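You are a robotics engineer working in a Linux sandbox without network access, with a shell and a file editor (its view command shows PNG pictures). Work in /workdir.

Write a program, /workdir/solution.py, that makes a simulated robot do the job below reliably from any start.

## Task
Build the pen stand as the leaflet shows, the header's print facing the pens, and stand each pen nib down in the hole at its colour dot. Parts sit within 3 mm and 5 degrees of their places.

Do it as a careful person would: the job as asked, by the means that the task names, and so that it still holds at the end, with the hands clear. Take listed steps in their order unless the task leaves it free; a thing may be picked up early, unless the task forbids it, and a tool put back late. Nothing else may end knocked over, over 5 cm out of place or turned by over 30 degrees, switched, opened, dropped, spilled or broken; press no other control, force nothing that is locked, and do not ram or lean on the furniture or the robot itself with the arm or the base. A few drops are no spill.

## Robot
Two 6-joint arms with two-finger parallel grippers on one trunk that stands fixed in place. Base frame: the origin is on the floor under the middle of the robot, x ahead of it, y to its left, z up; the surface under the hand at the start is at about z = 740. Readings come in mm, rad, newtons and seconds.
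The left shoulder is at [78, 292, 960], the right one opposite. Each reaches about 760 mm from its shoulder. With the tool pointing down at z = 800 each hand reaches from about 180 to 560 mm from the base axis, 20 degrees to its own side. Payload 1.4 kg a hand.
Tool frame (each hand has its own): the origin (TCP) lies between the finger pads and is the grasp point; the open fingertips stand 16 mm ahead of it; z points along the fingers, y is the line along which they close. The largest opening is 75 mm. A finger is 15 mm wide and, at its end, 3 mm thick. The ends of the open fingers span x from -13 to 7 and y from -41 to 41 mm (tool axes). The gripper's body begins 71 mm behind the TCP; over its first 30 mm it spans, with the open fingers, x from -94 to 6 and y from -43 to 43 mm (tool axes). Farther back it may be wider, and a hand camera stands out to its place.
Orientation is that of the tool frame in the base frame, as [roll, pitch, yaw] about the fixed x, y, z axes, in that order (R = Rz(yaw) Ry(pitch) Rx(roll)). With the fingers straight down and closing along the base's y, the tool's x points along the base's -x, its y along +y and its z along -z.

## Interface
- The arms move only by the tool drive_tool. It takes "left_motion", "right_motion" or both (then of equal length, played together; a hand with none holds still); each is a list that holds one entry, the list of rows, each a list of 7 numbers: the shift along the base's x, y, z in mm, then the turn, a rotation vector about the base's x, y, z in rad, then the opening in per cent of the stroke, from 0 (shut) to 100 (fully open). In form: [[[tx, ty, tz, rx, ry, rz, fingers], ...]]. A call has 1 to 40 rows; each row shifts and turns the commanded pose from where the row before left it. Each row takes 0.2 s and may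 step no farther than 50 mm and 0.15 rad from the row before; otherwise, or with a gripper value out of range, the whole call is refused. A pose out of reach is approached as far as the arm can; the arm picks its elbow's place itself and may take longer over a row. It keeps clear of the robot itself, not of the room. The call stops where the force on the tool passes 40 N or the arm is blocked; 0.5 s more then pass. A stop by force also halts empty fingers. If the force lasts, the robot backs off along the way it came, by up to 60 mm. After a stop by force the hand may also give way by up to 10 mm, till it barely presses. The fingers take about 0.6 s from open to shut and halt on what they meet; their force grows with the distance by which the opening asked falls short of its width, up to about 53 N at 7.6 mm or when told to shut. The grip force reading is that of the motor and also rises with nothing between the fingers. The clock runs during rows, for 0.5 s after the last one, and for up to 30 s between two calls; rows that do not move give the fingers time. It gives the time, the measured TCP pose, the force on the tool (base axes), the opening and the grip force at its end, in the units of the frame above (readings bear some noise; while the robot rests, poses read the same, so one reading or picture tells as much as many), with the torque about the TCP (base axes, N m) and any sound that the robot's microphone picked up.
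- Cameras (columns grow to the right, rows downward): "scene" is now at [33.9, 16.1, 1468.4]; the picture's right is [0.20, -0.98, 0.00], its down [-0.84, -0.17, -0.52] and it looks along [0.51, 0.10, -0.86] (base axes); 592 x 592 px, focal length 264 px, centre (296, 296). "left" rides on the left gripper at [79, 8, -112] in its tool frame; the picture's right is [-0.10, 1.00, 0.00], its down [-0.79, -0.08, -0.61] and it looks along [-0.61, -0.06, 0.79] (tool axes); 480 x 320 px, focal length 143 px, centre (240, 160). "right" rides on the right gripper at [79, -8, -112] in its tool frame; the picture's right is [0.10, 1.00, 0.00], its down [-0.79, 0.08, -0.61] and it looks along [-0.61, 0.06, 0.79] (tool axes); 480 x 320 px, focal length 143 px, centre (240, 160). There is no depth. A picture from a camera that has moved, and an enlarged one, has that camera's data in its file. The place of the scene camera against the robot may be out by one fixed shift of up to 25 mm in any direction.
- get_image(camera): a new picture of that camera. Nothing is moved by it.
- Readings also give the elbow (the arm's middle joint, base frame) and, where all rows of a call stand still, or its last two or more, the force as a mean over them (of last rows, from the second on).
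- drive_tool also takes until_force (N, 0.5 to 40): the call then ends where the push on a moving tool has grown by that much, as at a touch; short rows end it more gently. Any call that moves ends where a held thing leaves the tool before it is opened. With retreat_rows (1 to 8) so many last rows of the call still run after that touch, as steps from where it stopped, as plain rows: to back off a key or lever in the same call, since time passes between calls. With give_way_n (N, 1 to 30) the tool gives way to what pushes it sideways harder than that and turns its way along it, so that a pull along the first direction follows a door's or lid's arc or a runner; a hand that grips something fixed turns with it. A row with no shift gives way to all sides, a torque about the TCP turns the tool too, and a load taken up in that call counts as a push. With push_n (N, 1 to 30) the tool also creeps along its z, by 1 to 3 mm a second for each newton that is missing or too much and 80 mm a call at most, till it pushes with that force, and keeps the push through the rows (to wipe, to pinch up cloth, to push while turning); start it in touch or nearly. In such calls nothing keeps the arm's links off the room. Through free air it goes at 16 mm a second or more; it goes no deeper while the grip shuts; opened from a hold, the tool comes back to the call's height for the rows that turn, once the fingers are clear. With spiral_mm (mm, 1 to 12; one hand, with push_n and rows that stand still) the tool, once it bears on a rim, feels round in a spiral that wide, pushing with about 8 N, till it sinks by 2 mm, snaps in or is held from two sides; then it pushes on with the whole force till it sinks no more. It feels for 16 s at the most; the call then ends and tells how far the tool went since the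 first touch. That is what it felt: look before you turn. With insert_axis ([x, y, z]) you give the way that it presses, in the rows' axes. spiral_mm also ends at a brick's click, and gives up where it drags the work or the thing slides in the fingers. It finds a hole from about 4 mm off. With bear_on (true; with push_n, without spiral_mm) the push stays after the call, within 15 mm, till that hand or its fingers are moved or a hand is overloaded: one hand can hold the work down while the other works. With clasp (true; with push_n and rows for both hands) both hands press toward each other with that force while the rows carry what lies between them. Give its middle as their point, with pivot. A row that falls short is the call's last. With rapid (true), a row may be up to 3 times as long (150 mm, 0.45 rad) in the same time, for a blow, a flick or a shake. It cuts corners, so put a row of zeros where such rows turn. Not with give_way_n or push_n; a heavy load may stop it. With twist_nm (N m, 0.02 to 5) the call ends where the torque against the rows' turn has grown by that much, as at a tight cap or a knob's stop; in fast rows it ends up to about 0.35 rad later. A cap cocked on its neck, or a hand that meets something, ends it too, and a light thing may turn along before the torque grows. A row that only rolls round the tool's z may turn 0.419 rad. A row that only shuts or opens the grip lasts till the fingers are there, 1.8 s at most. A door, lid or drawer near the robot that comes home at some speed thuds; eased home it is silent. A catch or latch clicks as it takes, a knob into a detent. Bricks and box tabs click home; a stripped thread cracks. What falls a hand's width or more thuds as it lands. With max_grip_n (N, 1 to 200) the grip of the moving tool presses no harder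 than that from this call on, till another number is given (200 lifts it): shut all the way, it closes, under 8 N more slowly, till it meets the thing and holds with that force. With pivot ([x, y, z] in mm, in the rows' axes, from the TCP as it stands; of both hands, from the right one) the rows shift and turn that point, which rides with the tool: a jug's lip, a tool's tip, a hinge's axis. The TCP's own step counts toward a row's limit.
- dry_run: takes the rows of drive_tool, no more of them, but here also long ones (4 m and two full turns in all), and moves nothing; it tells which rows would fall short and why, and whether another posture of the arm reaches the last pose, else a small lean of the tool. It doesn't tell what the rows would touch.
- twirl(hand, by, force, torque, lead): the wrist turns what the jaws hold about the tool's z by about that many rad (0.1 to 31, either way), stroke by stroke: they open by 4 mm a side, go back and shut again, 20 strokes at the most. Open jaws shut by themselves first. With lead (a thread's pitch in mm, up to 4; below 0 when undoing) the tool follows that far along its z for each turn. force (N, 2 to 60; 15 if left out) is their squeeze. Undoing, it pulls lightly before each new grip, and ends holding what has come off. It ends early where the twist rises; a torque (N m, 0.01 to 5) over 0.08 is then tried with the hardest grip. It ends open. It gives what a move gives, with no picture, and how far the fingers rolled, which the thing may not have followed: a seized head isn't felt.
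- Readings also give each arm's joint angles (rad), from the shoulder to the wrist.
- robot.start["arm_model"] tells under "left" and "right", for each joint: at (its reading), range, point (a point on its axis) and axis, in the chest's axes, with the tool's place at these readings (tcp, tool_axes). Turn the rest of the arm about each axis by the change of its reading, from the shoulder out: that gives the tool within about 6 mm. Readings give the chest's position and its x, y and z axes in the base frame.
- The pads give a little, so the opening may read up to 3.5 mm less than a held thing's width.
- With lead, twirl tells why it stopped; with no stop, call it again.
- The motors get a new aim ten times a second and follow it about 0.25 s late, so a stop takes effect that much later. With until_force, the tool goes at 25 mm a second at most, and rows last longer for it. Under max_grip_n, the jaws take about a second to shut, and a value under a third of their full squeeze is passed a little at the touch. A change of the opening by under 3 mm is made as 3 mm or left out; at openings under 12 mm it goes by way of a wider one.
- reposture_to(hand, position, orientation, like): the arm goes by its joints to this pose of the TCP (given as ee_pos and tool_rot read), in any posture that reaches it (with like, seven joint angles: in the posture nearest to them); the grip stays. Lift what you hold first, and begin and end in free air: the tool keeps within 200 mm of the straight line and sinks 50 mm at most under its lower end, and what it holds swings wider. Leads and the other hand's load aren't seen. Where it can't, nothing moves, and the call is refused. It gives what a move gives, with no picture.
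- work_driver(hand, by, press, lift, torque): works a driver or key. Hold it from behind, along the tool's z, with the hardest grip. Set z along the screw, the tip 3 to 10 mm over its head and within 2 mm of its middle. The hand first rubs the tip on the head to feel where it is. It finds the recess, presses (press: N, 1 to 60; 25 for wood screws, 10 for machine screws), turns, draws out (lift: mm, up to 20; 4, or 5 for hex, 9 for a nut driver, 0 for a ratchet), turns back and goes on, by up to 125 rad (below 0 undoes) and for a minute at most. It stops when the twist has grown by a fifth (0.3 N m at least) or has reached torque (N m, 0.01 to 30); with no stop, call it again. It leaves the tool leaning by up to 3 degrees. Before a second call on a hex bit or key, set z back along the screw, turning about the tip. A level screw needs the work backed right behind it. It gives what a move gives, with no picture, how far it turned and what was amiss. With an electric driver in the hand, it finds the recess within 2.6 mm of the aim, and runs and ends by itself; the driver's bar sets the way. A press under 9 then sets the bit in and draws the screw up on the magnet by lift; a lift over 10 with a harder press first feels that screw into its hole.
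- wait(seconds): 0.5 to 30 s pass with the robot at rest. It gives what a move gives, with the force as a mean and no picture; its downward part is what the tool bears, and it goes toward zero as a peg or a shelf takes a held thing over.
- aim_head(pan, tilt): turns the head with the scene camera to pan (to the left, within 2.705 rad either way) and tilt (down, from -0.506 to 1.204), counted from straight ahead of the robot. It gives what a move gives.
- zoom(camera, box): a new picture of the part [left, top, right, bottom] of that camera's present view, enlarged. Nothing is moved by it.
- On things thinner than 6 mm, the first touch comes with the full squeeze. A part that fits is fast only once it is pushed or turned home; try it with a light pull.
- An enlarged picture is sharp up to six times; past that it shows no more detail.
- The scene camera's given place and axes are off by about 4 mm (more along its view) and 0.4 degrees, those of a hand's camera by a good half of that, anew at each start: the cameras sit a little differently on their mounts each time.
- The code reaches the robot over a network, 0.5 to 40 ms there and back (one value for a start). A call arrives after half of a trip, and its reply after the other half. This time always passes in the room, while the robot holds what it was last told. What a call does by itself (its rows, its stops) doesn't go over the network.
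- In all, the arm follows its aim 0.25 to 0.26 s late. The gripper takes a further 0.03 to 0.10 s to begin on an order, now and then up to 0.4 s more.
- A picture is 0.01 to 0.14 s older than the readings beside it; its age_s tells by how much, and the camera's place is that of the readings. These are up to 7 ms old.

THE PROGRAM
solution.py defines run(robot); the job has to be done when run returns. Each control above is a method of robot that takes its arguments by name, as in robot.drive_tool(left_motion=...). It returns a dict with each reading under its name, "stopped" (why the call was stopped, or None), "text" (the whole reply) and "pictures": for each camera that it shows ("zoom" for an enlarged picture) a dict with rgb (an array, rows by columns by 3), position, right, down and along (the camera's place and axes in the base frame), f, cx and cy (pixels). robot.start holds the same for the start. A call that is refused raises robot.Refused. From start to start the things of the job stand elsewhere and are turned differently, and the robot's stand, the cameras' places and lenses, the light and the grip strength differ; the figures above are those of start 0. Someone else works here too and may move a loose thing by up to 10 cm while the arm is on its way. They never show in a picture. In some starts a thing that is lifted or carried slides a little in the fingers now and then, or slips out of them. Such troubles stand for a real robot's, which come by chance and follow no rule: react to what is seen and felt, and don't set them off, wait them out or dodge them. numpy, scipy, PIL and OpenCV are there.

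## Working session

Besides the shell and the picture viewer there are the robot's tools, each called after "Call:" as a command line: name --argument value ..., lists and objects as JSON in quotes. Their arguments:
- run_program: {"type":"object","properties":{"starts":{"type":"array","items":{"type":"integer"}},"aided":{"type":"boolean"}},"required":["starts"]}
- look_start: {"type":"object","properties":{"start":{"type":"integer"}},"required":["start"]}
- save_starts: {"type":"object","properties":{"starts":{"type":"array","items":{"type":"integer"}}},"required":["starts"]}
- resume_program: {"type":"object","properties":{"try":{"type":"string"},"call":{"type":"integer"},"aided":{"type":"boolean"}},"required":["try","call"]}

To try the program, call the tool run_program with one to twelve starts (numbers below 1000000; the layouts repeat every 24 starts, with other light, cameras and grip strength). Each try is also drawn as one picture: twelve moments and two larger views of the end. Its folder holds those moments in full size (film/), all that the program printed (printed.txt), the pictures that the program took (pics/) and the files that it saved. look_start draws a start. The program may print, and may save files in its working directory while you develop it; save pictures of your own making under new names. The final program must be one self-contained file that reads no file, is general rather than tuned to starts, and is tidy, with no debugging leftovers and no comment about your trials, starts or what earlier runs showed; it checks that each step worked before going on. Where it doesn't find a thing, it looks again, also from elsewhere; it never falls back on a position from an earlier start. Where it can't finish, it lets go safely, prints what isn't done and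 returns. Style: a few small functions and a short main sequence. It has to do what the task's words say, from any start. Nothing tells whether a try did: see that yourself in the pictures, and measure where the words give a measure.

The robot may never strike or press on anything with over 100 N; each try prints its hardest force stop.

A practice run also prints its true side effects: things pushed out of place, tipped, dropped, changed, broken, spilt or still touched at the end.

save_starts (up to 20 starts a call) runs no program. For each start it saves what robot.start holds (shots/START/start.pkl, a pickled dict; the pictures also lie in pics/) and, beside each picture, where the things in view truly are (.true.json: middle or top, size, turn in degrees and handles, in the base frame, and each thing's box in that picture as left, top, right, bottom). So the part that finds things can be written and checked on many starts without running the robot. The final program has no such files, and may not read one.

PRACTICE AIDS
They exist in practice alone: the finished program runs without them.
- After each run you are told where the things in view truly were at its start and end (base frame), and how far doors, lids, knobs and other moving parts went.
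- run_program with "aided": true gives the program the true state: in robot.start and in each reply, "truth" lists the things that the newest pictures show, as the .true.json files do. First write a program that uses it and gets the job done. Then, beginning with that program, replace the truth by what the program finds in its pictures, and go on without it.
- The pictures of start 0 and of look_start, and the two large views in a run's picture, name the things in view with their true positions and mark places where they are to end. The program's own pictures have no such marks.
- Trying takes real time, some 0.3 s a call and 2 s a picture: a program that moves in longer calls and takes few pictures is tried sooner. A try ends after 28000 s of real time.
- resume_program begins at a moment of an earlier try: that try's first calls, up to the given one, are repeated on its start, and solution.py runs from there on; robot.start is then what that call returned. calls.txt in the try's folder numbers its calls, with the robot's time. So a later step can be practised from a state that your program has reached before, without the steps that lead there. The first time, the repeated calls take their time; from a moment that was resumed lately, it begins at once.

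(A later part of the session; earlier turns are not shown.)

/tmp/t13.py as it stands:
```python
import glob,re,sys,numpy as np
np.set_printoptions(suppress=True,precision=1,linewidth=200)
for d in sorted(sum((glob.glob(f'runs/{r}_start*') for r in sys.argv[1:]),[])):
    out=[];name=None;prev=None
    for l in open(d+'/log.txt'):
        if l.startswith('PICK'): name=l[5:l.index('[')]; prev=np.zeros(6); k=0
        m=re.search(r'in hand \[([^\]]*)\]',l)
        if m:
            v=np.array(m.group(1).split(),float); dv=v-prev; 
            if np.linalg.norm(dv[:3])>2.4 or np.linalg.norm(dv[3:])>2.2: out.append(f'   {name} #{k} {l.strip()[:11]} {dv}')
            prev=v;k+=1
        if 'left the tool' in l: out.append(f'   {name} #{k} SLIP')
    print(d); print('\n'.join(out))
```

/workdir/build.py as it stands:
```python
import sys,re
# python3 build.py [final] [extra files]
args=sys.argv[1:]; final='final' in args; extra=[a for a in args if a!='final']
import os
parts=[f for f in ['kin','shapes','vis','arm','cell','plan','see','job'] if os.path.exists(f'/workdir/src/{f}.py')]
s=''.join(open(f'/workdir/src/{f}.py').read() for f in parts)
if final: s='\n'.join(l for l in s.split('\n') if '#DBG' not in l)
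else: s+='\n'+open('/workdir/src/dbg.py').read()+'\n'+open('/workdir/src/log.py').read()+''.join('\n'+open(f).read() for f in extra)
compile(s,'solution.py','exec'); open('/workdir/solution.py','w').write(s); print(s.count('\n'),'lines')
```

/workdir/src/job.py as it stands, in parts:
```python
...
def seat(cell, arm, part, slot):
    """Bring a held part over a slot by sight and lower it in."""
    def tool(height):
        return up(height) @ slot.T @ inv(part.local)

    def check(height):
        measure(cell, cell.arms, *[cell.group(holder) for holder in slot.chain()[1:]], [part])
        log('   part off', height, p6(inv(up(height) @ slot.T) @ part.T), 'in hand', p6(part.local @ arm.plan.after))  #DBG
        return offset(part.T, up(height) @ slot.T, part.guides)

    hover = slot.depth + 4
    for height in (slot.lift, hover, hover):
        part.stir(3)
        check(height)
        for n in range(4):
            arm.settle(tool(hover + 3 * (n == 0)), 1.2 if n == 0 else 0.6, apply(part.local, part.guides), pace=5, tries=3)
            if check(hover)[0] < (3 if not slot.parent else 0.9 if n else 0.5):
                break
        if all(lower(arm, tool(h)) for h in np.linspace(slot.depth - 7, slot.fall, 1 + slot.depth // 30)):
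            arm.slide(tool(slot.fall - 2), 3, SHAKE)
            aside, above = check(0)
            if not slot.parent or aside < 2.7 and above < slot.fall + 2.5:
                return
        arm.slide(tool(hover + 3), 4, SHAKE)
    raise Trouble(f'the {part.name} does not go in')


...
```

View /tmp/a.jpg

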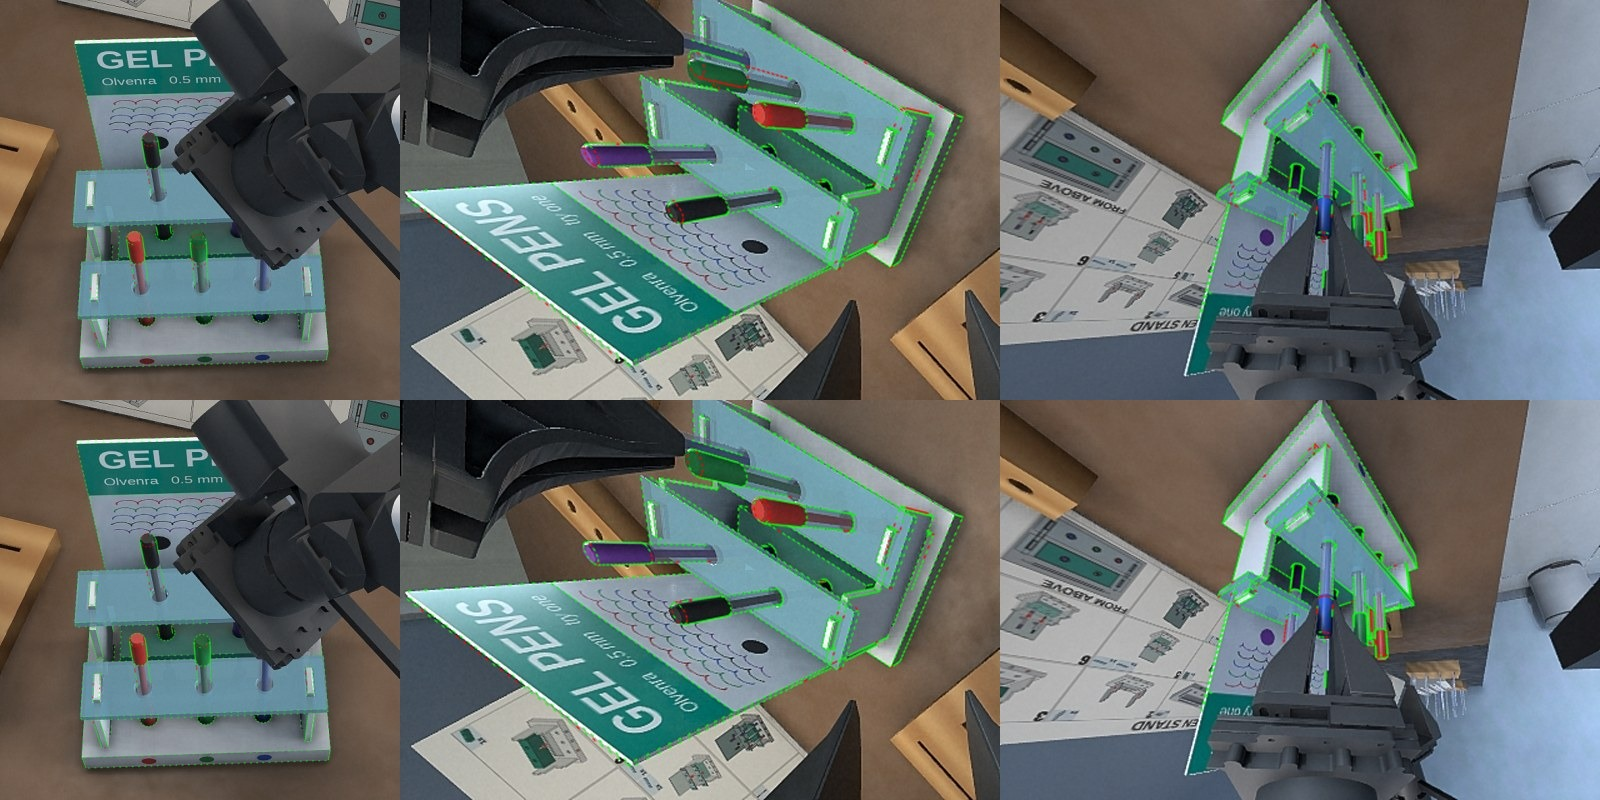

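```bash
cd /workdir; sed -i 's|aside < 2.7 and|aside < 4.5 and|' src/job.py; python3 build.py
```

```text
1886 lines
```

Call:
run_program --starts '[50,57,42,8,60,63,71,72,76,78,81,83]'

```text
start 50: the program ran to its end; ended at 1037 s after 642 calls; force stops 0; side effects: none; picture: runs/027_start50/film.png
truly, at the start (base frame, mm): pen stand base middle [412.0, -5.0, 751.0], turned -180.0 degrees; side panel middle [302.0, 327.0, 809.0], turned -3.0 degrees; side panel middle [357.0, 322.0, 809.0], turned 177.0 degrees; header board middle [423.0, 327.0, 871.0], turned -93.0 degrees; step block middle [344.0, 173.0, 763.0], turned -3.0 degrees; three-hole plate middle [389.0, -247.0, 757.0], turned -108.0 degrees; two-hole plate middle [313.0, -222.0, 757.0], turned -108.0 degrees; stick pen middle [504.0, -161.0, 820.0], turned -92.0 degrees; stick pen middle [502.0, -203.0, 820.0], turned -92.0 degrees; stick pen middle [500.0, -245.0, 820.0], turned -92.0 degrees; stick pen middle [498.0, -287.0, 820.0], turned -92.0 degrees; stick pen middle [497.0, -329.0, 820.0], turned -92.0 degrees; plate rest middle [351.0, -234.0, 747.0], turned -108.0 degrees; slotted block middle [362.0, 331.0, 753.0], turned -93.0 degrees; pen block middle [500.0, -243.0, 760.0], turned -92.0 degrees; leaflet middle [709.0, 86.0, 873.0], turned -73.0 degrees
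truly, at the end (base frame, mm): pen stand base middle [423.0, 32.0, 751.0], turned -84.0 degrees; side panel middle [422.0, -49.0, 805.0], turned -84.0 degrees; side panel middle [407.0, 110.0, 805.0], turned -84.0 degrees; header board middle [479.0, 37.0, 867.0], turned -84.0 degrees; step block middle [441.0, 33.0, 779.0], turned -84.0 degrees; three-hole plate middle [385.0, 28.0, 815.0], turned -84.0 degrees; two-hole plate middle [441.0, 34.0, 857.0], turned -84.0 degrees; stick pen middle [438.0, 64.0, 858.0], turned -55.0 degrees; stick pen middle [389.0, -17.0, 818.0], turned -69.0 degrees; stick pen middle [381.0, 74.0, 818.0], turned -40.0 degrees; stick pen middle [444.0, 3.0, 858.0], turned -40.0 degrees; stick pen middle [386.0, 28.0, 818.0], turned -40.0 degrees; slotted block middle [361.0, 330.0, 753.0], turned -112.0 degrees; plate rest middle [351.0, -234.0, 747.0], turned -108.0 degrees
The pen stand is built and filled.

start 57: the program ran to its end; ended at 974 s after 604 calls; force stops 0; side effects: none; picture: runs/027_start57/film.png
truly, at the start (base frame, mm): pen stand base middle [506.0, 41.0, 751.0], turned -116.0 degrees; side panel middle [402.0, 345.0, 809.0], turned 10.0 degrees; side panel middle [457.0, 352.0, 809.0], turned -170.0 degrees; header board middle [520.0, 373.0, 871.0], turned -80.0 degrees; step block middle [315.0, 142.0, 763.0], turned -12.0 degrees; three-hole plate middle [399.0, -250.0, 757.0], turned -97.0 degrees; two-hole plate middle [320.0, -240.0, 757.0], turned -97.0 degrees; stick pen middle [521.0, -138.0, 820.0], turned -100.0 degrees; stick pen middle [514.0, -180.0, 820.0], turned -100.0 degrees; stick pen middle [507.0, -221.0, 820.0], turned -100.0 degrees; stick pen middle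 [500.0, -263.0, 820.0], turned -100.0 degrees; stick pen middle [493.0, -304.0, 820.0], turned -100.0 degrees; plate rest middle [360.0, -245.0, 747.0], turned -97.0 degrees; slotted block middle [460.0, 362.0, 753.0], turned -80.0 degrees; pen block middle [507.0, -219.0, 760.0], turned -100.0 degrees
truly, at the end (base frame, mm): pen stand base middle [472.0, 72.0, 751.0], turned -93.0 degrees; side panel middle [459.0, -8.0, 805.0], turned -93.0 degrees; side panel middle [468.0, 152.0, 805.0], turned -93.0 degrees; header board middle [528.0, 69.0, 867.0], turned -93.0 degrees; step block middle [490.0, 70.0, 779.0], turned -93.0 degrees; three-hole plate middle [434.0, 73.0, 815.0], turned -93.0 degrees; two-hole plate middle [491.0, 70.0, 857.0], turned -93.0 degrees; stick pen middle [493.0, 101.0, 858.0], turned -79.0 degrees; stick pen middle [431.0, 28.0, 818.0], turned -64.0 degrees; stick pen middle [437.0, 119.0, 818.0], turned -63.0 degrees; stick pen middle [489.0, 40.0, 858.0], turned -63.0 degrees; stick pen middle [433.0, 73.0, 818.0], turned -48.0 degrees; slotted block middle [462.0, 362.0, 753.0], turned -62.0 degrees; plate rest middle [360.0, -245.0, 747.0], turned -97.0 degrees
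The pen stand is built and filled.

start 42: the program ran to its end; ended at 1015 s after 605 calls; force stops 0; side effects: none; picture: runs/027_start42/film.png
truly, at the start (base frame, mm): pen stand base middle [476.0, 100.0, 751.0], turned -179.0 degrees; side panel middle [452.0, 321.0, 809.0], turned 9.0 degrees; side panel middle [506.0, 327.0, 809.0], turned -171.0 degrees; header board middle [570.0, 346.0, 871.0], turned -81.0 degrees; step block middle [374.0, -72.0, 763.0], turned 131.0 degrees; three-hole plate middle [433.0, -293.0, 757.0], turned -101.0 degrees; two-hole plate middle [355.0, -278.0, 757.0], turned -101.0 degrees; stick pen middle [542.0, -141.0, 820.0], turned -88.0 degrees; stick pen middle [544.0, -182.0, 820.0], turned -88.0 degrees; stick pen middle [545.0, -224.0, 820.0], turned -88.0 degrees; stick pen middle [547.0, -266.0, 820.0], turned -88.0 degrees; stick pen middle [548.0, -308.0, 820.0], turned -88.0 degrees; plate rest middle [394.0, -285.0, 747.0], turned -101.0 degrees; slotted block middle [510.0, 337.0, 753.0], turned -81.0 degrees; pen block middle [545.0, -223.0, 760.0], turned -88.0 degrees; short ruler middle [403.0, 853.0, 842.0], turned 84.0 degrees
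truly, at the end (base frame, mm): pen stand base middle [438.0, 121.0, 751.0], turned -84.0 degrees; side panel middle [438.0, 41.0, 805.0], turned -84.0 degrees; side panel middle [421.0, 200.0, 805.0], turned -84.0 degrees; header board middle [493.0, 127.0, 867.0], turned -84.0 degrees; step block middle [456.0, 124.0, 779.0], turned 96.0 degrees; three-hole plate middle [401.0, 118.0, 815.0], turned -84.0 degrees; two-hole plate middle [457.0, 123.0, 857.0], turned -84.0 degrees; stick pen middle [454.0, 152.0, 858.0], turned -38.0 degrees; stick pen middle [405.0, 71.0, 818.0], turned -54.0 degrees; stick pen middle [396.0, 164.0, 818.0], turned -39.0 degrees; stick pen middle [460.0, 93.0, 858.0], turned -39.0 degrees; stick pen middle [401.0, 118.0, 818.0], turned -24.0 degrees; plate rest middle [394.0, -285.0, 747.0], turned -101.0 degrees; slotted block middle [483.0, 335.0, 753.0], turned -101.0 degrees
Taking stock, as the base is not where it was.
The pen stand is built and filled.

start 8: the program ran to its end; ended at 941 s after 587 calls; force stops 0; side effects: none; picture: runs/027_start8/film.png
truly, at the start (base frame, mm): pen stand base middle [508.0, 53.0, 751.0], turned 70.0 degrees; side panel middle [421.0, 319.0, 809.0], turned -12.0 degrees; side panel middle [475.0, 306.0, 809.0], turned 168.0 degrees; header board middle [541.0, 301.0, 871.0], turned -102.0 degrees; step block middle [301.0, 231.0, 763.0], turned 69.0 degrees; three-hole plate middle [402.0, -247.0, 757.0], turned -117.0 degrees; two-hole plate middle [331.0, -211.0, 757.0], turned -117.0 degrees; stick pen middle [580.0, -150.0, 820.0], turned -103.0 degrees; stick pen middle [571.0, -191.0, 820.0], turned -103.0 degrees; stick pen middle [561.0,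 -232.0, 820.0], turned -103.0 degrees; stick pen middle [552.0, -273.0, 820.0], turned -103.0 degrees; stick pen middle [542.0, -314.0, 820.0], turned -103.0 degrees; plate rest middle [367.0, -229.0, 747.0], turned -117.0 degrees; slotted block middle [482.0, 314.0, 753.0], turned -102.0 degrees; pen block middle [562.0, -231.0, 760.0], turned -103.0 degrees
truly, at the end (base frame, mm): pen stand base middle [406.0, 53.0, 751.0], turned -93.0 degrees; side panel middle [392.0, -26.0, 805.0], turned -94.0 degrees; side panel middle [401.0, 134.0, 805.0], turned -94.0 degrees; header board middle [462.0, 50.0, 867.0], turned -93.0 degrees; step block middle [424.0, 52.0, 779.0], turned 87.0 degrees; three-hole plate middle [368.0, 56.0, 815.0], turned -94.0 degrees; two-hole plate middle [424.0, 52.0, 857.0], turned -94.0 degrees; stick pen middle [426.0, 82.0, 858.0], turned -63.0 degrees; stick pen middle [365.0, 10.0, 818.0], turned -63.0 degrees; stick pen middle [370.0, 102.0, 818.0], turned -64.0 degrees; stick pen middle [421.0, 22.0, 858.0], turned -65.0 degrees; stick pen middle [368.0, 56.0, 818.0], turned -49.0 degrees; plate rest middle [367.0, -229.0, 747.0], turned -117.0 degrees; slotted block middle [481.0, 312.0, 753.0], turned -103.0 degrees
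The pen stand is built and filled.

start 60: the program ran to its end; ended at 882 s after 555 calls; force stops 0; side effects: none; picture: runs/027_start60/film.png
truly, at the start (base frame, mm): pen stand base middle [501.0, -52.0, 751.0], turned -115.0 degrees; side panel middle [353.0, 162.0, 809.0], turned 27.0 degrees; side panel middle [403.0, 186.0, 809.0], turned -153.0 degrees; header board middle [457.0, 224.0, 871.0], turned -63.0 degrees; step block middle [300.0, -44.0, 763.0], turned 156.0 degrees; three-hole plate middle [398.0, -330.0, 757.0], turned -87.0 degrees; two-hole plate middle [318.0, -335.0, 757.0], turned -87.0 degrees; stick pen middle [491.0, -305.0, 820.0], turned -88.0 degrees; stick pen middle [493.0, -347.0, 820.0], turned -88.0 degrees; stick pen middle [495.0, -389.0, 820.0], turned -88.0 degrees; stick pen middle [497.0, -431.0, 820.0], turned -88.0 degrees; stick pen middle [498.0, -473.0, 820.0], turned -88.0 degrees; plate rest middle [358.0, -333.0, 747.0], turned -87.0 degrees; slotted block middle [403.0, 196.0, 753.0], turned -63.0 degrees; pen block middle [494.0, -387.0, 760.0], turned -88.0 degrees
truly, at the end (base frame, mm): pen stand base middle [461.0, -76.0, 751.0], turned -83.0 degrees; side panel middle [461.0, -157.0, 805.0], turned -83.0 degrees; side panel middle [442.0, 2.0, 805.0], turned -83.0 degrees; header board middle [516.0, -70.0, 867.0], turned -83.0 degrees; step block middle [478.0, -74.0, 779.0], turned 97.0 degrees; three-hole plate middle [422.0, -81.0, 815.0], turned -83.0 degrees; two-hole plate middle [478.0, -75.0, 857.0], turned -83.0 degrees; stick pen middle [474.0, -45.0, 858.0], turned -53.0 degrees; stick pen middle [428.0, -126.0, 818.0], turned -53.0 degrees; stick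 pen middle [417.0, -35.0, 818.0], turned -38.0 degrees; stick pen middle [481.0, -105.0, 858.0], turned -38.0 degrees; stick pen middle [423.0, -81.0, 818.0], turned -38.0 degrees; plate rest middle [358.0, -333.0, 747.0], turned -87.0 degrees; short ruler middle [353.0, 753.0, 842.0], turned 84.0 degrees; long ruler middle [458.0, 737.0, 867.0], turned -96.0 degrees; pen block middle [494.0, -388.0, 760.0], turned -88.0 degrees
The pen stand is built and filled.

start 63: the program ran to its end; ended at 1021 s after 603 calls; force stops 0; side effects: none; picture: runs/027_start63/film.png
truly, at the start (base frame, mm): pen stand base middle [468.0, 96.0, 751.0], turned -25.0 degrees; side panel middle [317.0, 393.0, 809.0], turned -8.0 degrees; side panel middle [372.0, 384.0, 809.0], turned 172.0 degrees; header board middle [438.0, 384.0, 871.0], turned -98.0 degrees; step block middle [288.0, 52.0, 763.0], turned 85.0 degrees; three-hole plate middle [404.0, -126.0, 757.0], turned -87.0 degrees; two-hole plate middle [324.0, -129.0, 757.0], turned -87.0 degrees; stick pen middle [528.0, -70.0, 820.0], turned -102.0 degrees; stick pen middle [520.0, -111.0, 820.0], turned -102.0 degrees; stick pen middle [511.0, -153.0, 820.0], turned -102.0 degrees; stick pen middle [502.0, -194.0, 820.0], turned -102.0 degrees; stick pen middle [493.0, -235.0, 820.0], turned -102.0 degrees; slotted block middle [378.0, 392.0, 753.0], turned -98.0 degrees; plate rest middle [364.0, -127.0, 747.0], turned -87.0 degrees; pen block middle [511.0, -151.0, 760.0], turned -102.0 degrees
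truly, at the end (base frame, mm): pen stand base middle [481.0, 129.0, 751.0], turned -85.0 degrees; side panel middle [480.0, 48.0, 805.0], turned -85.0 degrees; side panel middle [465.0, 207.0, 805.0], turned -85.0 degrees; header board middle [537.0, 133.0, 867.0], turned -85.0 degrees; step block middle [499.0, 130.0, 779.0], turned 95.0 degrees; three-hole plate middle [444.0, 125.0, 815.0], turned -84.0 degrees; two-hole plate middle [500.0, 130.0, 857.0], turned -85.0 degrees; stick pen middle [497.0, 160.0, 858.0], turned -86.0 degrees; stick pen middle [448.0, 79.0, 818.0], turned -70.0 degrees; stick pen middle [440.0, 171.0, 818.0], turned -70.0 degrees; stick pen middle [502.0, 101.0, 858.0], turned -70.0 degrees; stick pen middle [444.0, 125.0, 818.0], turned -54.0 degrees; slotted block middle [377.0, 389.0, 753.0], turned -98.0 degrees
The pen stand is built and filled.

start 71: the program ran to its end; ended at 960 s after 607 calls; force stops 0; side effects: none; picture: runs/027_start71/film.png
truly, at the start (base frame, mm): pen stand base middle [489.0, 49.0, 751.0], turned -78.0 degrees; side panel middle [430.0, 313.0, 809.0], turned 7.0 degrees; side panel middle [485.0, 318.0, 809.0], turned -173.0 degrees; header board middle [549.0, 335.0, 871.0], turned -83.0 degrees; step block middle [319.0, 50.0, 763.0], turned -110.0 degrees; three-hole plate middle [381.0, -203.0, 757.0], turned -93.0 degrees; two-hole plate middle [301.0, -198.0, 757.0], turned -93.0 degrees; stick pen middle [557.0, -167.0, 820.0], turned -107.0 degrees; stick pen middle [544.0, -207.0, 820.0], turned -107.0 degrees; stick pen middle [532.0, -247.0, 820.0], turned -107.0 degrees; stick pen middle [519.0, -287.0, 820.0], turned -107.0 degrees; stick pen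 middle [507.0, -327.0, 820.0], turned -107.0 degrees; plate rest middle [341.0, -200.0, 747.0], turned -93.0 degrees; pen block middle [532.0, -245.0, 760.0], turned -107.0 degrees; slotted block middle [489.0, 327.0, 753.0], turned -83.0 degrees
truly, at the end (base frame, mm): pen stand base middle [459.0, 86.0, 751.0], turned -94.0 degrees; side panel middle [444.0, 6.0, 805.0], turned -94.0 degrees; side panel middle [455.0, 166.0, 805.0], turned -94.0 degrees; header board middle [515.0, 82.0, 867.0], turned -94.0 degrees; step block middle [477.0, 84.0, 779.0], turned -94.0 degrees; three-hole plate middle [421.0, 88.0, 815.0], turned -94.0 degrees; two-hole plate middle [477.0, 85.0, 857.0], turned -94.0 degrees; stick pen middle [479.0, 114.0, 858.0], turned -64.0 degrees; stick pen middle [418.0, 42.0, 818.0], turned -80.0 degrees; stick pen middle [424.0, 134.0, 818.0], turned -64.0 degrees; stick pen middle [474.0, 56.0, 858.0], turned -64.0 degrees; stick pen middle [420.0, 88.0, 818.0], turned -50.0 degrees; plate rest middle [341.0, -201.0, 747.0], turned -93.0 degrees
The pen stand is built and filled.

start 72: the program ran to its end; ended at 1246 s after 751 calls; force stops 0; side effects: none; picture: runs/027_start72/film.png
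truly, at the start (base frame, mm): pen stand base middle [452.0, 101.0, 751.0], turned -83.0 degrees; side panel middle [326.0, 426.0, 809.0], turned -6.0 degrees; side panel middle [380.0, 418.0, 809.0], turned 174.0 degrees; header board middle [446.0, 420.0, 871.0], turned -96.0 degrees; step block middle [299.0, 158.0, 763.0], turned -114.0 degrees; three-hole plate middle [345.0, -119.0, 757.0], turned -96.0 degrees; two-hole plate middle [265.0, -111.0, 757.0], turned -96.0 degrees; stick pen middle [522.0, -119.0, 820.0], turned -113.0 degrees; stick pen middle [506.0, -158.0, 820.0], turned -113.0 degrees; stick pen middle [490.0, -196.0, 820.0], turned -113.0 degrees; stick pen middle [473.0, -235.0, 820.0], turned -113.0 degrees; stick pen middle [457.0, -274.0, 820.0], turned -113.0 degrees; slotted block middle [386.0, 427.0, 753.0], turned -96.0 degrees; plate rest middle [305.0, -115.0, 747.0], turned -96.0 degrees; pen block middle [490.0, -195.0, 760.0], turned -113.0 degrees
truly, at the end (base frame, mm): pen stand base middle [428.0, 140.0, 751.0], turned -93.0 degrees; side panel middle [414.0, 60.0, 805.0], turned -93.0 degrees; side panel middle [424.0, 220.0, 805.0], turned -93.0 degrees; header board middle [484.0, 136.0, 867.0], turned -93.0 degrees; step block middle [446.0, 138.0, 779.0], turned -93.0 degrees; three-hole plate middle [390.0, 141.0, 815.0], turned -93.0 degrees; two-hole plate middle [446.0, 139.0, 857.0], turned -93.0 degrees; stick pen middle [447.0, 168.0, 858.0], turned -80.0 degrees; stick pen middle [386.0, 95.0, 818.0], turned -79.0 degrees; stick pen middle [392.0, 187.0, 818.0], turned -64.0 degrees; stick pen middle [443.0, 108.0, 858.0], turned -63.0 degrees; stick pen middle [389.0, 140.0, 818.0], turned -64.0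 degrees; slotted block middle [400.0, 409.0, 753.0], turned -114.0 degrees
Taking stock, as the left hand stopped: stopped in row 7 (left hand): the held thing left the tool; the commanded pose is now the measured one.
The pen stand is built and filled.

start 76: the program ran to its end; ended at 1123 s after 678 calls; force stops 0; side effects: none; picture: runs/027_start76/film.png
truly, at the start (base frame, mm): pen stand base middle [504.0, -13.0, 751.0], turned 77.0 degrees; side panel middle [406.0, 282.0, 809.0], turned 20.0 degrees; side panel middle [459.0, 298.0, 809.0], turned -160.0 degrees; header board middle [518.0, 329.0, 871.0], turned -70.0 degrees; step block middle [334.0, 91.0, 763.0], turned 94.0 degrees; three-hole plate middle [400.0, -233.0, 757.0], turned -88.0 degrees; two-hole plate middle [320.0, -236.0, 757.0], turned -88.0 degrees; stick pen middle [490.0, -204.0, 820.0], turned -92.0 degrees; stick pen middle [489.0, -246.0, 820.0], turned -92.0 degrees; stick pen middle [488.0, -288.0, 820.0], turned -92.0 degrees; stick pen middle [486.0, -330.0, 820.0], turned -92.0 degrees; stick pen middle [485.0, -372.0, 820.0], turned -92.0 degrees; plate rest middle [360.0, -234.0, 747.0], turned -88.0 degrees; pen block middle [487.0, -286.0, 760.0], turned -92.0 degrees; slotted block middle [461.0, 308.0, 753.0], turned -70.0 degrees
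truly, at the end (base frame, mm): pen stand base middle [443.0, 67.0, 751.0], turned -93.0 degrees; side panel middle [429.0, -13.0, 805.0], turned -93.0 degrees; side panel middle [438.0, 147.0, 805.0], turned -93.0 degrees; header board middle [499.0, 63.0, 867.0], turned -93.0 degrees; step block middle [461.0, 66.0, 779.0], turned 87.0 degrees; three-hole plate middle [404.0, 69.0, 815.0], turned -93.0 degrees; two-hole plate middle [460.0, 66.0, 857.0], turned -93.0 degrees; stick pen middle [461.0, 95.0, 858.0], turned -49.0 degrees; stick pen middle [401.0, 23.0, 818.0], turned -49.0 degrees; stick pen middle [406.0, 115.0, 818.0], turned -34.0 degrees; stick pen middle [459.0, 36.0, 858.0], turned -48.0 degrees; stick pen middle [403.0, 69.0, 818.0], turned -33.0 degrees; slotted block middle [461.0, 308.0, 753.0], turned -70.0 degrees; plate rest middle [360.0, -234.0, 747.0], turned -88.0 degrees
Taking stock, as the left hand stopped: stopped in row 8 (left hand): the held thing left the tool; the commanded pose is now the measured one.
The pen stand is built and filled.

start 78: the program ran to its end; ended at 959 s after 590 calls; force stops 0; side effects: none; picture: runs/027_start78/film.png
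truly, at the start (base frame, mm): pen stand base middle [290.0, 200.0, 751.0], turned 1.0 degrees; side panel middle [268.0, 411.0, 809.0], turned 5.0 degrees; side panel middle [323.0, 413.0, 809.0], turned -175.0 degrees; header board middle [387.0, 427.0, 871.0], turned -85.0 degrees; step block middle [376.0, 44.0, 763.0], turned 70.0 degrees; three-hole plate middle [356.0, -139.0, 757.0], turned -88.0 degrees; two-hole plate middle [276.0, -142.0, 757.0], turned -88.0 degrees; stick pen middle [476.0, -85.0, 820.0], turned -89.0 degrees; stick pen middle [477.0, -127.0, 820.0], turned -89.0 degrees; stick pen middle [477.0, -169.0, 820.0], turned -89.0 degrees; stick pen middle [478.0, -211.0, 820.0], turned -89.0 degrees; stick pen middle [479.0, -253.0, 820.0], turned -89.0 degrees; pen block middle [477.0, -168.0, 760.0], turned -89.0 degrees; plate rest middle [316.0, -141.0, 747.0], turned -88.0 degrees; slotted block middle [327.0, 423.0, 753.0], turned -85.0 degrees; leaflet middle [659.0, 15.0, 873.0], turned -98.0 degrees
truly, at the end (base frame, mm): pen stand base middle [313.0, 207.0, 751.0], turned -66.0 degrees; side panel middle [337.0, 130.0, 805.0], turned -66.0 degrees; side panel middle [273.0, 277.0, 805.0], turned -66.0 degrees; header board middle [365.0, 230.0, 867.0], turned -66.0 degrees; step block middle [330.0, 214.0, 779.0], turned 114.0 degrees; three-hole plate middle [279.0, 191.0, 815.0], turned -66.0 degrees; two-hole plate middle [330.0, 215.0, 857.0], turned -67.0 degrees; stick pen middle [319.0, 243.0, 858.0], turned -52.0 degrees; stick pen middle [297.0, 149.0, 818.0], turned -52.0 degrees; stick pen middle [260.0, 234.0, 818.0], turned -36.0 degrees; stick pen middle [342.0, 186.0, 858.0], turned -37.0 degrees; stick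 pen middle [278.0, 191.0, 818.0], turned -21.0 degrees; slotted block middle [327.0, 423.0, 753.0], turned -85.0 degrees
The pen stand is built and filled.

start 81: the program ran to its end; ended at 1010 s after 621 calls; force stops 0; side effects: none; picture: runs/027_start81/film.png
truly, at the start (base frame, mm): pen stand base middle [506.0, 41.0, 751.0], turned -116.0 degrees; side panel middle [402.0, 345.0, 809.0], turned 10.0 degrees; side panel middle [457.0, 352.0, 809.0], turned -170.0 degrees; header board middle [520.0, 372.0, 871.0], turned -80.0 degrees; step block middle [315.0, 142.0, 763.0], turned -12.0 degrees; three-hole plate middle [399.0, -250.0, 757.0], turned -97.0 degrees; two-hole plate middle [320.0, -240.0, 757.0], turned -97.0 degrees; stick pen middle [521.0, -139.0, 820.0], turned -100.0 degrees; stick pen middle [514.0, -180.0, 820.0], turned -100.0 degrees; stick pen middle [507.0, -221.0, 820.0], turned -100.0 degrees; stick pen middle [500.0, -263.0, 820.0], turned -100.0 degrees; stick pen middle [493.0, -304.0, 820.0], turned -100.0 degrees; plate rest middle [359.0, -245.0, 747.0], turned -97.0 degrees; slotted block middle [460.0, 362.0, 753.0], turned -80.0 degrees; pen block middle [507.0, -220.0, 760.0], turned -100.0 degrees
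truly, at the end (base frame, mm): pen stand base middle [482.0, 75.0, 751.0], turned -84.0 degrees; side panel middle [480.0, -6.0, 805.0], turned -84.0 degrees; side panel middle [465.0, 153.0, 805.0], turned -84.0 degrees; header board middle [537.0, 80.0, 867.0], turned -84.0 degrees; step block middle [500.0, 76.0, 779.0], turned -84.0 degrees; three-hole plate middle [444.0, 71.0, 815.0], turned -84.0 degrees; two-hole plate middle [499.0, 76.0, 857.0], turned -84.0 degrees; stick pen middle [496.0, 105.0, 858.0], turned -70.0 degrees; stick pen middle [449.0, 24.0, 818.0], turned -70.0 degrees; stick pen middle [440.0, 116.0, 818.0], turned -55.0 degrees; stick pen middle [503.0, 45.0, 858.0], turned -55.0 degrees; stick pen middle [443.0, 70.0, 818.0], turned -54.0 degrees; slotted block middle [460.0, 366.0, 753.0], turned -62.0 degrees; plate rest middle [359.0, -245.0, 747.0], turned -97.0 degrees
The pen stand is built and filled.

start 83: the program ran to its end; ended at 960 s after 576 calls; force stops 0; side effects: none; picture: runs/027_start83/film.png
truly, at the start (base frame, mm): pen stand base middle [366.0, 75.0, 751.0], turned -21.0 degrees; side panel middle [278.0, 358.0, 809.0], turned 1.0 degrees; side panel middle [333.0, 357.0, 809.0], turned -179.0 degrees; header board middle [399.0, 368.0, 871.0], turned -89.0 degrees; step block middle [530.0, 47.0, 763.0], turned -94.0 degrees; three-hole plate middle [341.0, -184.0, 757.0], turned -95.0 degrees; two-hole plate middle [261.0, -177.0, 757.0], turned -95.0 degrees; stick pen middle [469.0, -120.0, 820.0], turned -78.0 degrees; stick pen middle [477.0, -161.0, 820.0], turned -78.0 degrees; stick pen middle [486.0, -202.0, 820.0], turned -78.0 degrees; stick pen middle [494.0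, -243.0, 820.0], turned -78.0 degrees; stick pen middle [503.0, -284.0, 820.0], turned -78.0 degrees; slotted block middle [338.0, 366.0, 753.0], turned -89.0 degrees; plate rest middle [301.0, -181.0, 747.0], turned -95.0 degrees; pen block middle [485.0, -200.0, 760.0], turned -78.0 degrees
truly, at the end (base frame, mm): pen stand base middle [393.0, 97.0, 751.0], turned -75.0 degrees; side panel middle [405.0, 17.0, 805.0], turned -75.0 degrees; side panel middle [363.0, 171.0, 805.0], turned -75.0 degrees; header board middle [447.0, 111.0, 867.0], turned -75.0 degrees; step block middle [410.0, 101.0, 779.0], turned -74.0 degrees; three-hole plate middle [355.0, 87.0, 815.0], turned -75.0 degrees; two-hole plate middle [410.0, 101.0, 857.0], turned -75.0 degrees; stick pen middle [402.0, 130.0, 858.0], turned -60.0 degrees; stick pen middle [367.0, 41.0, 818.0], turned -44.0 degrees; stick pen middle [343.0, 130.0, 818.0], turned -30.0 degrees; stick pen middle [418.0, 72.0, 858.0], turned -30.0 degrees; stick pen middle [355.0, 87.0, 818.0], turned -29.0 degrees; slotted block middle [338.0, 364.0, 753.0], turned -90.0 degrees; plate rest middle [301.0, -181.0, 747.0], turned -95.0 degrees
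The pen stand is built and filled.
```

```bash
cd /workdir; cp -r src /tmp/src_v7; python3 /tmp/t13.py 027 | grep -v "pen.*\(in hand\|part off 98\)"; for s in 72 76; do echo == $s; grep -n -E "PICK|TROUBLE|FALLEN|SEATED|STROKE|find.*(plate |panel|header|block scene)" runs/027_start$s/log.txt | sed -n '7,40p' | cut -c1-200; done
```

```text
runs/027_start42
   header right 0.17  #1 part off 29 [-2.5 -0.2 -3.4  0.4  0.1 -0. ]
runs/027_start50
   step block left 0.25  #0 in hand [ 4 [ 4.4 -0.1  0.1 -0.4  0.3  0.5]
runs/027_start57
   left side panel left 0.25  #3 part off 19 [ 1.   0.   1.2 -0.1 -2.7  0.2]
   front plate right 0.25  #1 part off 28 [ 0.6  0.1  4.8  0.   2.3 -0.1]
runs/027_start60
   right side panel right 0.25  #0 in hand [ 0 [ 0.2  0.2  2.9 -0.2  0.1  0.1]
runs/027_start63
runs/027_start71
   header right 0.23  #2 part off 29 [-3.8  0.1 -0.9 -0.2 -0.5  0.2]
runs/027_start72
   left side panel left 0.25  #0 SLIP
   step block left 0.25  #2 part off 10 [-0.1 -0.1  3.   0.   0.4  0.1]
   header right 0.25  #2 part off 29 [-3.  -0.2 -2.5  0.1 -0.1  0.1]
   header right 0.25  #6 part off 19 [ 1.5  0.   0.5  0.   2.3 -0. ]
runs/027_start76
   step block left 0.25  #1 SLIP
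runs/027_start78
   right side panel left 0.25  #1 part off 34 [ 0.5 -0.   3.4  0.1 -3.2 -0.2]
   left side panel left 0.25  #1 part off 34 [ 0.6  0.   3.   0.1 -4.   0.1]
   front plate left 0.25  #0 in hand [-1 [-1.4  0.1 -3.4  0.  -0.4 -0.1]
   front plate left 0.25  #5 part off 14 [-0.9 -0.1  1.6 -0.1  3.6 -0. ]
runs/027_start8
   right side panel left 0.25  #1 part off 34 [ 0.4 -0.3 -0.4 -0.1 -3.7 -0. ]
   step block left 0.24  #1 part off 12 [ 1.1  0.2  2.2  0.  -1.6  0.2]
   header right 0.24  #2 part off 29 [-2.1 -0.1 -2.8  0.2  2.5 -0. ]
   back plate right 0.2  #1 part off 28 [ 1.9 -0.2 -2.8  0.3  0.5  0.2]
runs/027_start81
   right side panel left 0.25  #1 part off 34 [ 0.6  0.1 -2.4 -0.2 -0.3  0.1]
   pen right 0.25  #3 part off 0  [-1.7 -0.   1.8 -0.  -0.3  0. ]
runs/027_start83
   step block left 0.23  #0 in hand [10 [10.4 -0.1 22.1  0.1  0.1 -0.3]
   step block left 0.23  #2 part off 12 [ 0.8  0.4  2.5 -0.3 -1.   0.2]
   header right 0.15  #1 part off 29 [26.8  0.1 -2.8 -0.5  3.5  0. ]
   header right 0.15  #2 part off 19 [-0.6 -0.3  5.3  0.7  9.1 -0.1]
== 72
64:STROKE base left [  0.  55.  32.   0. 180.   0.] 9 9 [420. 140. 740.  -0.  -0. -93.]
80:PICK right side panel left 0.25 [   0.     20.     86.    127.28 -127.28   -0.  ] (np.int64(55), np.int64(55))
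110:SEATED right side panel [ 0.01  0.46 -0.13  0.06  0.19 -0.  ]
112:PICK left side panel left 0.25 [   0.     28.    116.    127.28 -127.28   -0.  ] (np.int64(55), np.int64(55))
120:TROUBLE the left hand stopped: stopped in row 7 (left hand): the held thing left the tool; the commanded pose is now the measured one call 101
123:find left side panel scene [[127.61, 0.87], [-0.62, 0.28], [-0.77, 0.34], [-3.2, 0.22]] [369.05 418.64 750.1    0.77   0.01 174.43]
124:find left side panel scene [[125.67, 0.86], [125.67, 0.86], [-21.94, 0.42], [-27.97, 0.39]] [372.33 421.96 744.82   0.25  -0.23 174.76]
141:FALLEN left side panel [372.01 421.07 751.2    0.18   0.26 175.43] [372.05 420.24 809.7 ]
145:PICK left side panel left 0.18 [   0.     28.    116.   -122.59  122.59    9.65] (np.int64(55), np.int64(55))
180:SEATED left side panel [-0.17 -0.24 -0.18 -0.01  0.12 -0.07]
182:PICK step block left 0.25 [  0.   0.  32.   0. 160.   0.] (np.int64(92), np.int64(92))
242:SEATED step block [ 0.42  0.12 -0.04 -0.16 -0.04  0.03]
244:STROKE rack left [  8. -74.  34. 180.  -0.   0.] 8 8 [ 374.8   426.21  740.     -0.     -0.   -114.68]
260:PICK header right 0.25 [  60.      0.    190.   -137.89    0.    115.7 ] (np.int64(53), np.int64(53))
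320:SEATED header [ 0.22  0.39 -0.12  2.75  0.02  0.11]
336:PICK front plate right 0.25 [  14.23   -0.     12.06 -175.73    0.     38.96] (np.int64(96), np.int64(96))
378:SEATED front plate [ 0.42 -0.16 -0.2   0.25  0.02  0.03]
380:PICK back plate right 0.25 [ 100.3    -0.      4.43 -163.14    0.     76.07] (np.int64(96), np.int64(96))
406:SEATED back plate [ 0.05  0.24  0.16 -0.05  0.11 -0.1 ]
415:PICK pen left 0.25 [  0.     0.   132.    97.52  97.52 -45.48] (np.int64(35), np.int64(61))
448:SEATED pen [ 0.4  -0.4   0.5   0.83 -0.03  0.  ]
450:PICK pen right 0.25 [  0.     0.   132.   111.75  85.75 -52.11] (np.int64(35), np.int64(61))
494:SEATED pen [ 0.27  0.07 -0.45  0.27 -0.1   0.  ]
496:PICK pen right 0.25 [  0.     0.   132.    97.52  97.52 -45.48] (np.int64(35), np.int64(61))
540:SEATED pen [ 0.28  0.07  0.04 -0.49 -0.34 -0.  ]
542:PICK pen right 0.25 [  0.     0.   132.    88.27 115.03 -32.13] (np.int64(61), np.int64(61))
584:SEATED pen [ 0.41 -0.16  0.29 -0.38  0.56 -0.  ]
586:PICK pen right 0.25 [  0.     0.   132.    76.37 132.27 -20.46] (np.int64(61), np.int64(61))
628:SEATED pen [ 0.53 -0.36  0.3   0.29  0.41 -0.  ]
== 76
89:STROKE base left [ -1.74  55.    31.85   0.   170.     0.  ] 46 82 [494.47  41.07 740.     0.     0.   -27.79]
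107:STROKE base left [ -82.     16.26   31.85 -122.05  122.05   10.68] 40 40 [440.  80. 740.  -0.  -0. -93.]
129:PICK right side panel left 0.1 [   0.     23.71   86.59 -117.56  117.56   18.62] (np.int64(55), np.int64(55))
168:SEATED right side panel [-0.12  0.51 -0.57 -0.03  0.16  0.1 ]
170:PICK left side panel left 0.25 [   0.     28.    102.   -122.59  122.59    9.65] (np.int64(55), np.int64(55))
197:SEATED left side panel [-0.18  0.1  -1.18 -0.02  0.08  0.16]
199:PICK step block left 0.25 [   0.      0.     32.   -177.27    0.     31.26] (np.int64(66), np.int64(92))
216:TROUBLE the left hand stopped: stopped in row 8 (left hand): the held thing left the tool; the commanded pose is now the measured one call 190
218:find step block scene [[111.24, 0.81], [110.38, 0.8], [109.95, 0.8], [109.44, 0.8]] [286.74  18.64 739.69  -0.11  -0.67 104.83]
219:find step block scene [[120.95, 0.87], [120.89, 0.87], [120.89, 0.87], [103.44, 0.86]] [286.42  18.66 739.29   0.01   0.22 -75.26]
237:FALLEN step block [286.48  18.43 739.17  -0.31  -0.01 -75.39] [286.55  18.52 762.17]
240:PICK step block left 0.25 [  0.   0.  32.   0. 150.   0.] (np.int64(92), np.int64(92))
282:SEATED step block [-0.17 -0.11  0.21 -0.24 -0.22 -0.14]
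284:PICK header left 0.1 [-62.     0.   135.   173.87  -0.    46.59] (np.int64(53), np.int64(53))
320:SEATED header [ 0.04  0.77  0.41 -2.61  0.02  0.04]
337:PICK front plate right 0.25 [  12.59   -0.     12.66 -178.46    0.     23.49] (np.int64(96), np.int64(96))
368:SEATED front plate [-0.46  0.29  0.1  -0.02 -0.01  0.04]
370:PICK back plate left 0.25 [-100.3     0.      4.43    0.    130.      0.  ] (np.int64(96), np.int64(96))
410:SEATED back plate [ 0.18  0.22  0.19 -0.17 -0.04  0.17]
419:PICK pen right 0.25 [  0.     0.   132.   124.95  72.14 -58.27] (np.int64(35), np.int64(61))
452:SEATED pen [-0.2   0.03  0.14  0.79  0.65  0.  ]
454:PICK pen right 0.25 [  0.     0.   132.   104.09 104.09 -37.89] (np.int64(35), np.int64(21))
486:SEATED pen [-0.17 -0.11 -0.21  0.39  0.25 -0.  ]
488:PICK pen right 0.25 [  0.     0.   132.   144.45  59.83 -52.58] (np.int64(61), np.int64(61))
530:SEATED pen [-0.02  0.18  0.2   0.27  0.93  0.  ]
532:PICK pen right 0.25 [  0.     0.   132.   139.3   80.43 -37.33] (np.int64(61), np.int64(35))
575:SEATED pen [ 0.28 -0.03  0.8   0.9   1.36  0.  ]
577:PICK pen right 0.25 [  0.     0.   132.   151.23  62.64 -40.52] (np.int64(61), np.int64(35))
609:SEATED pen [ 0.04 -0.03 -0.32  0.7  -0.05  0.  ]
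```

```bash
cd /workdir; ls; wc -l src/*; cat build.py; python3 build.py final; wc -l solution.py; python3 -m py_compile solution.py && echo ok
```

```text
build.py
fitkin.py
inhand.py
leaf.pkl
lk.py
mont.py
pic.py
pics
resume.py
runs
shots
solution.py
src
start0
tab.py
tab.txt
   236 src/arm.py
   172 src/cell.py
    29 src/dbg.py
    55 src/dev.py
   297 src/job.py
   145 src/kin.py
    66 src/log.py
   258 src/plan.py
   220 src/see.py
   236 src/shapes.py
   213 src/shapes_old.py
    49 src/study.py
   225 src/vis.py
   226 src/vis_old.py
  2427 total
import sys,re
# python3 build.py [final] [extra files]
args=sys.argv[1:]; final='final' in args; extra=[a for a in args if a!='final']
import os
parts=[f for f in ['kin','shapes','vis','arm','cell','plan','see','job'] if os.path.exists(f'/workdir/src/{f}.py')]
s=''.join(open(f'/workdir/src/{f}.py').read() for f in parts)
if final: s='\n'.join(l for l in s.split('\n') if '#DBG' not in l)
else: s+='\n'+open('/workdir/src/dbg.py').read()+'\n'+open('/workdir/src/log.py').read()+''.join('\n'+open(f).read() for f in extra)
compile(s,'solution.py','exec'); open('/workdir/solution.py','w').write(s); print(s.count('\n'),'lines')
1753 lines
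1753 solution.py
ok
```

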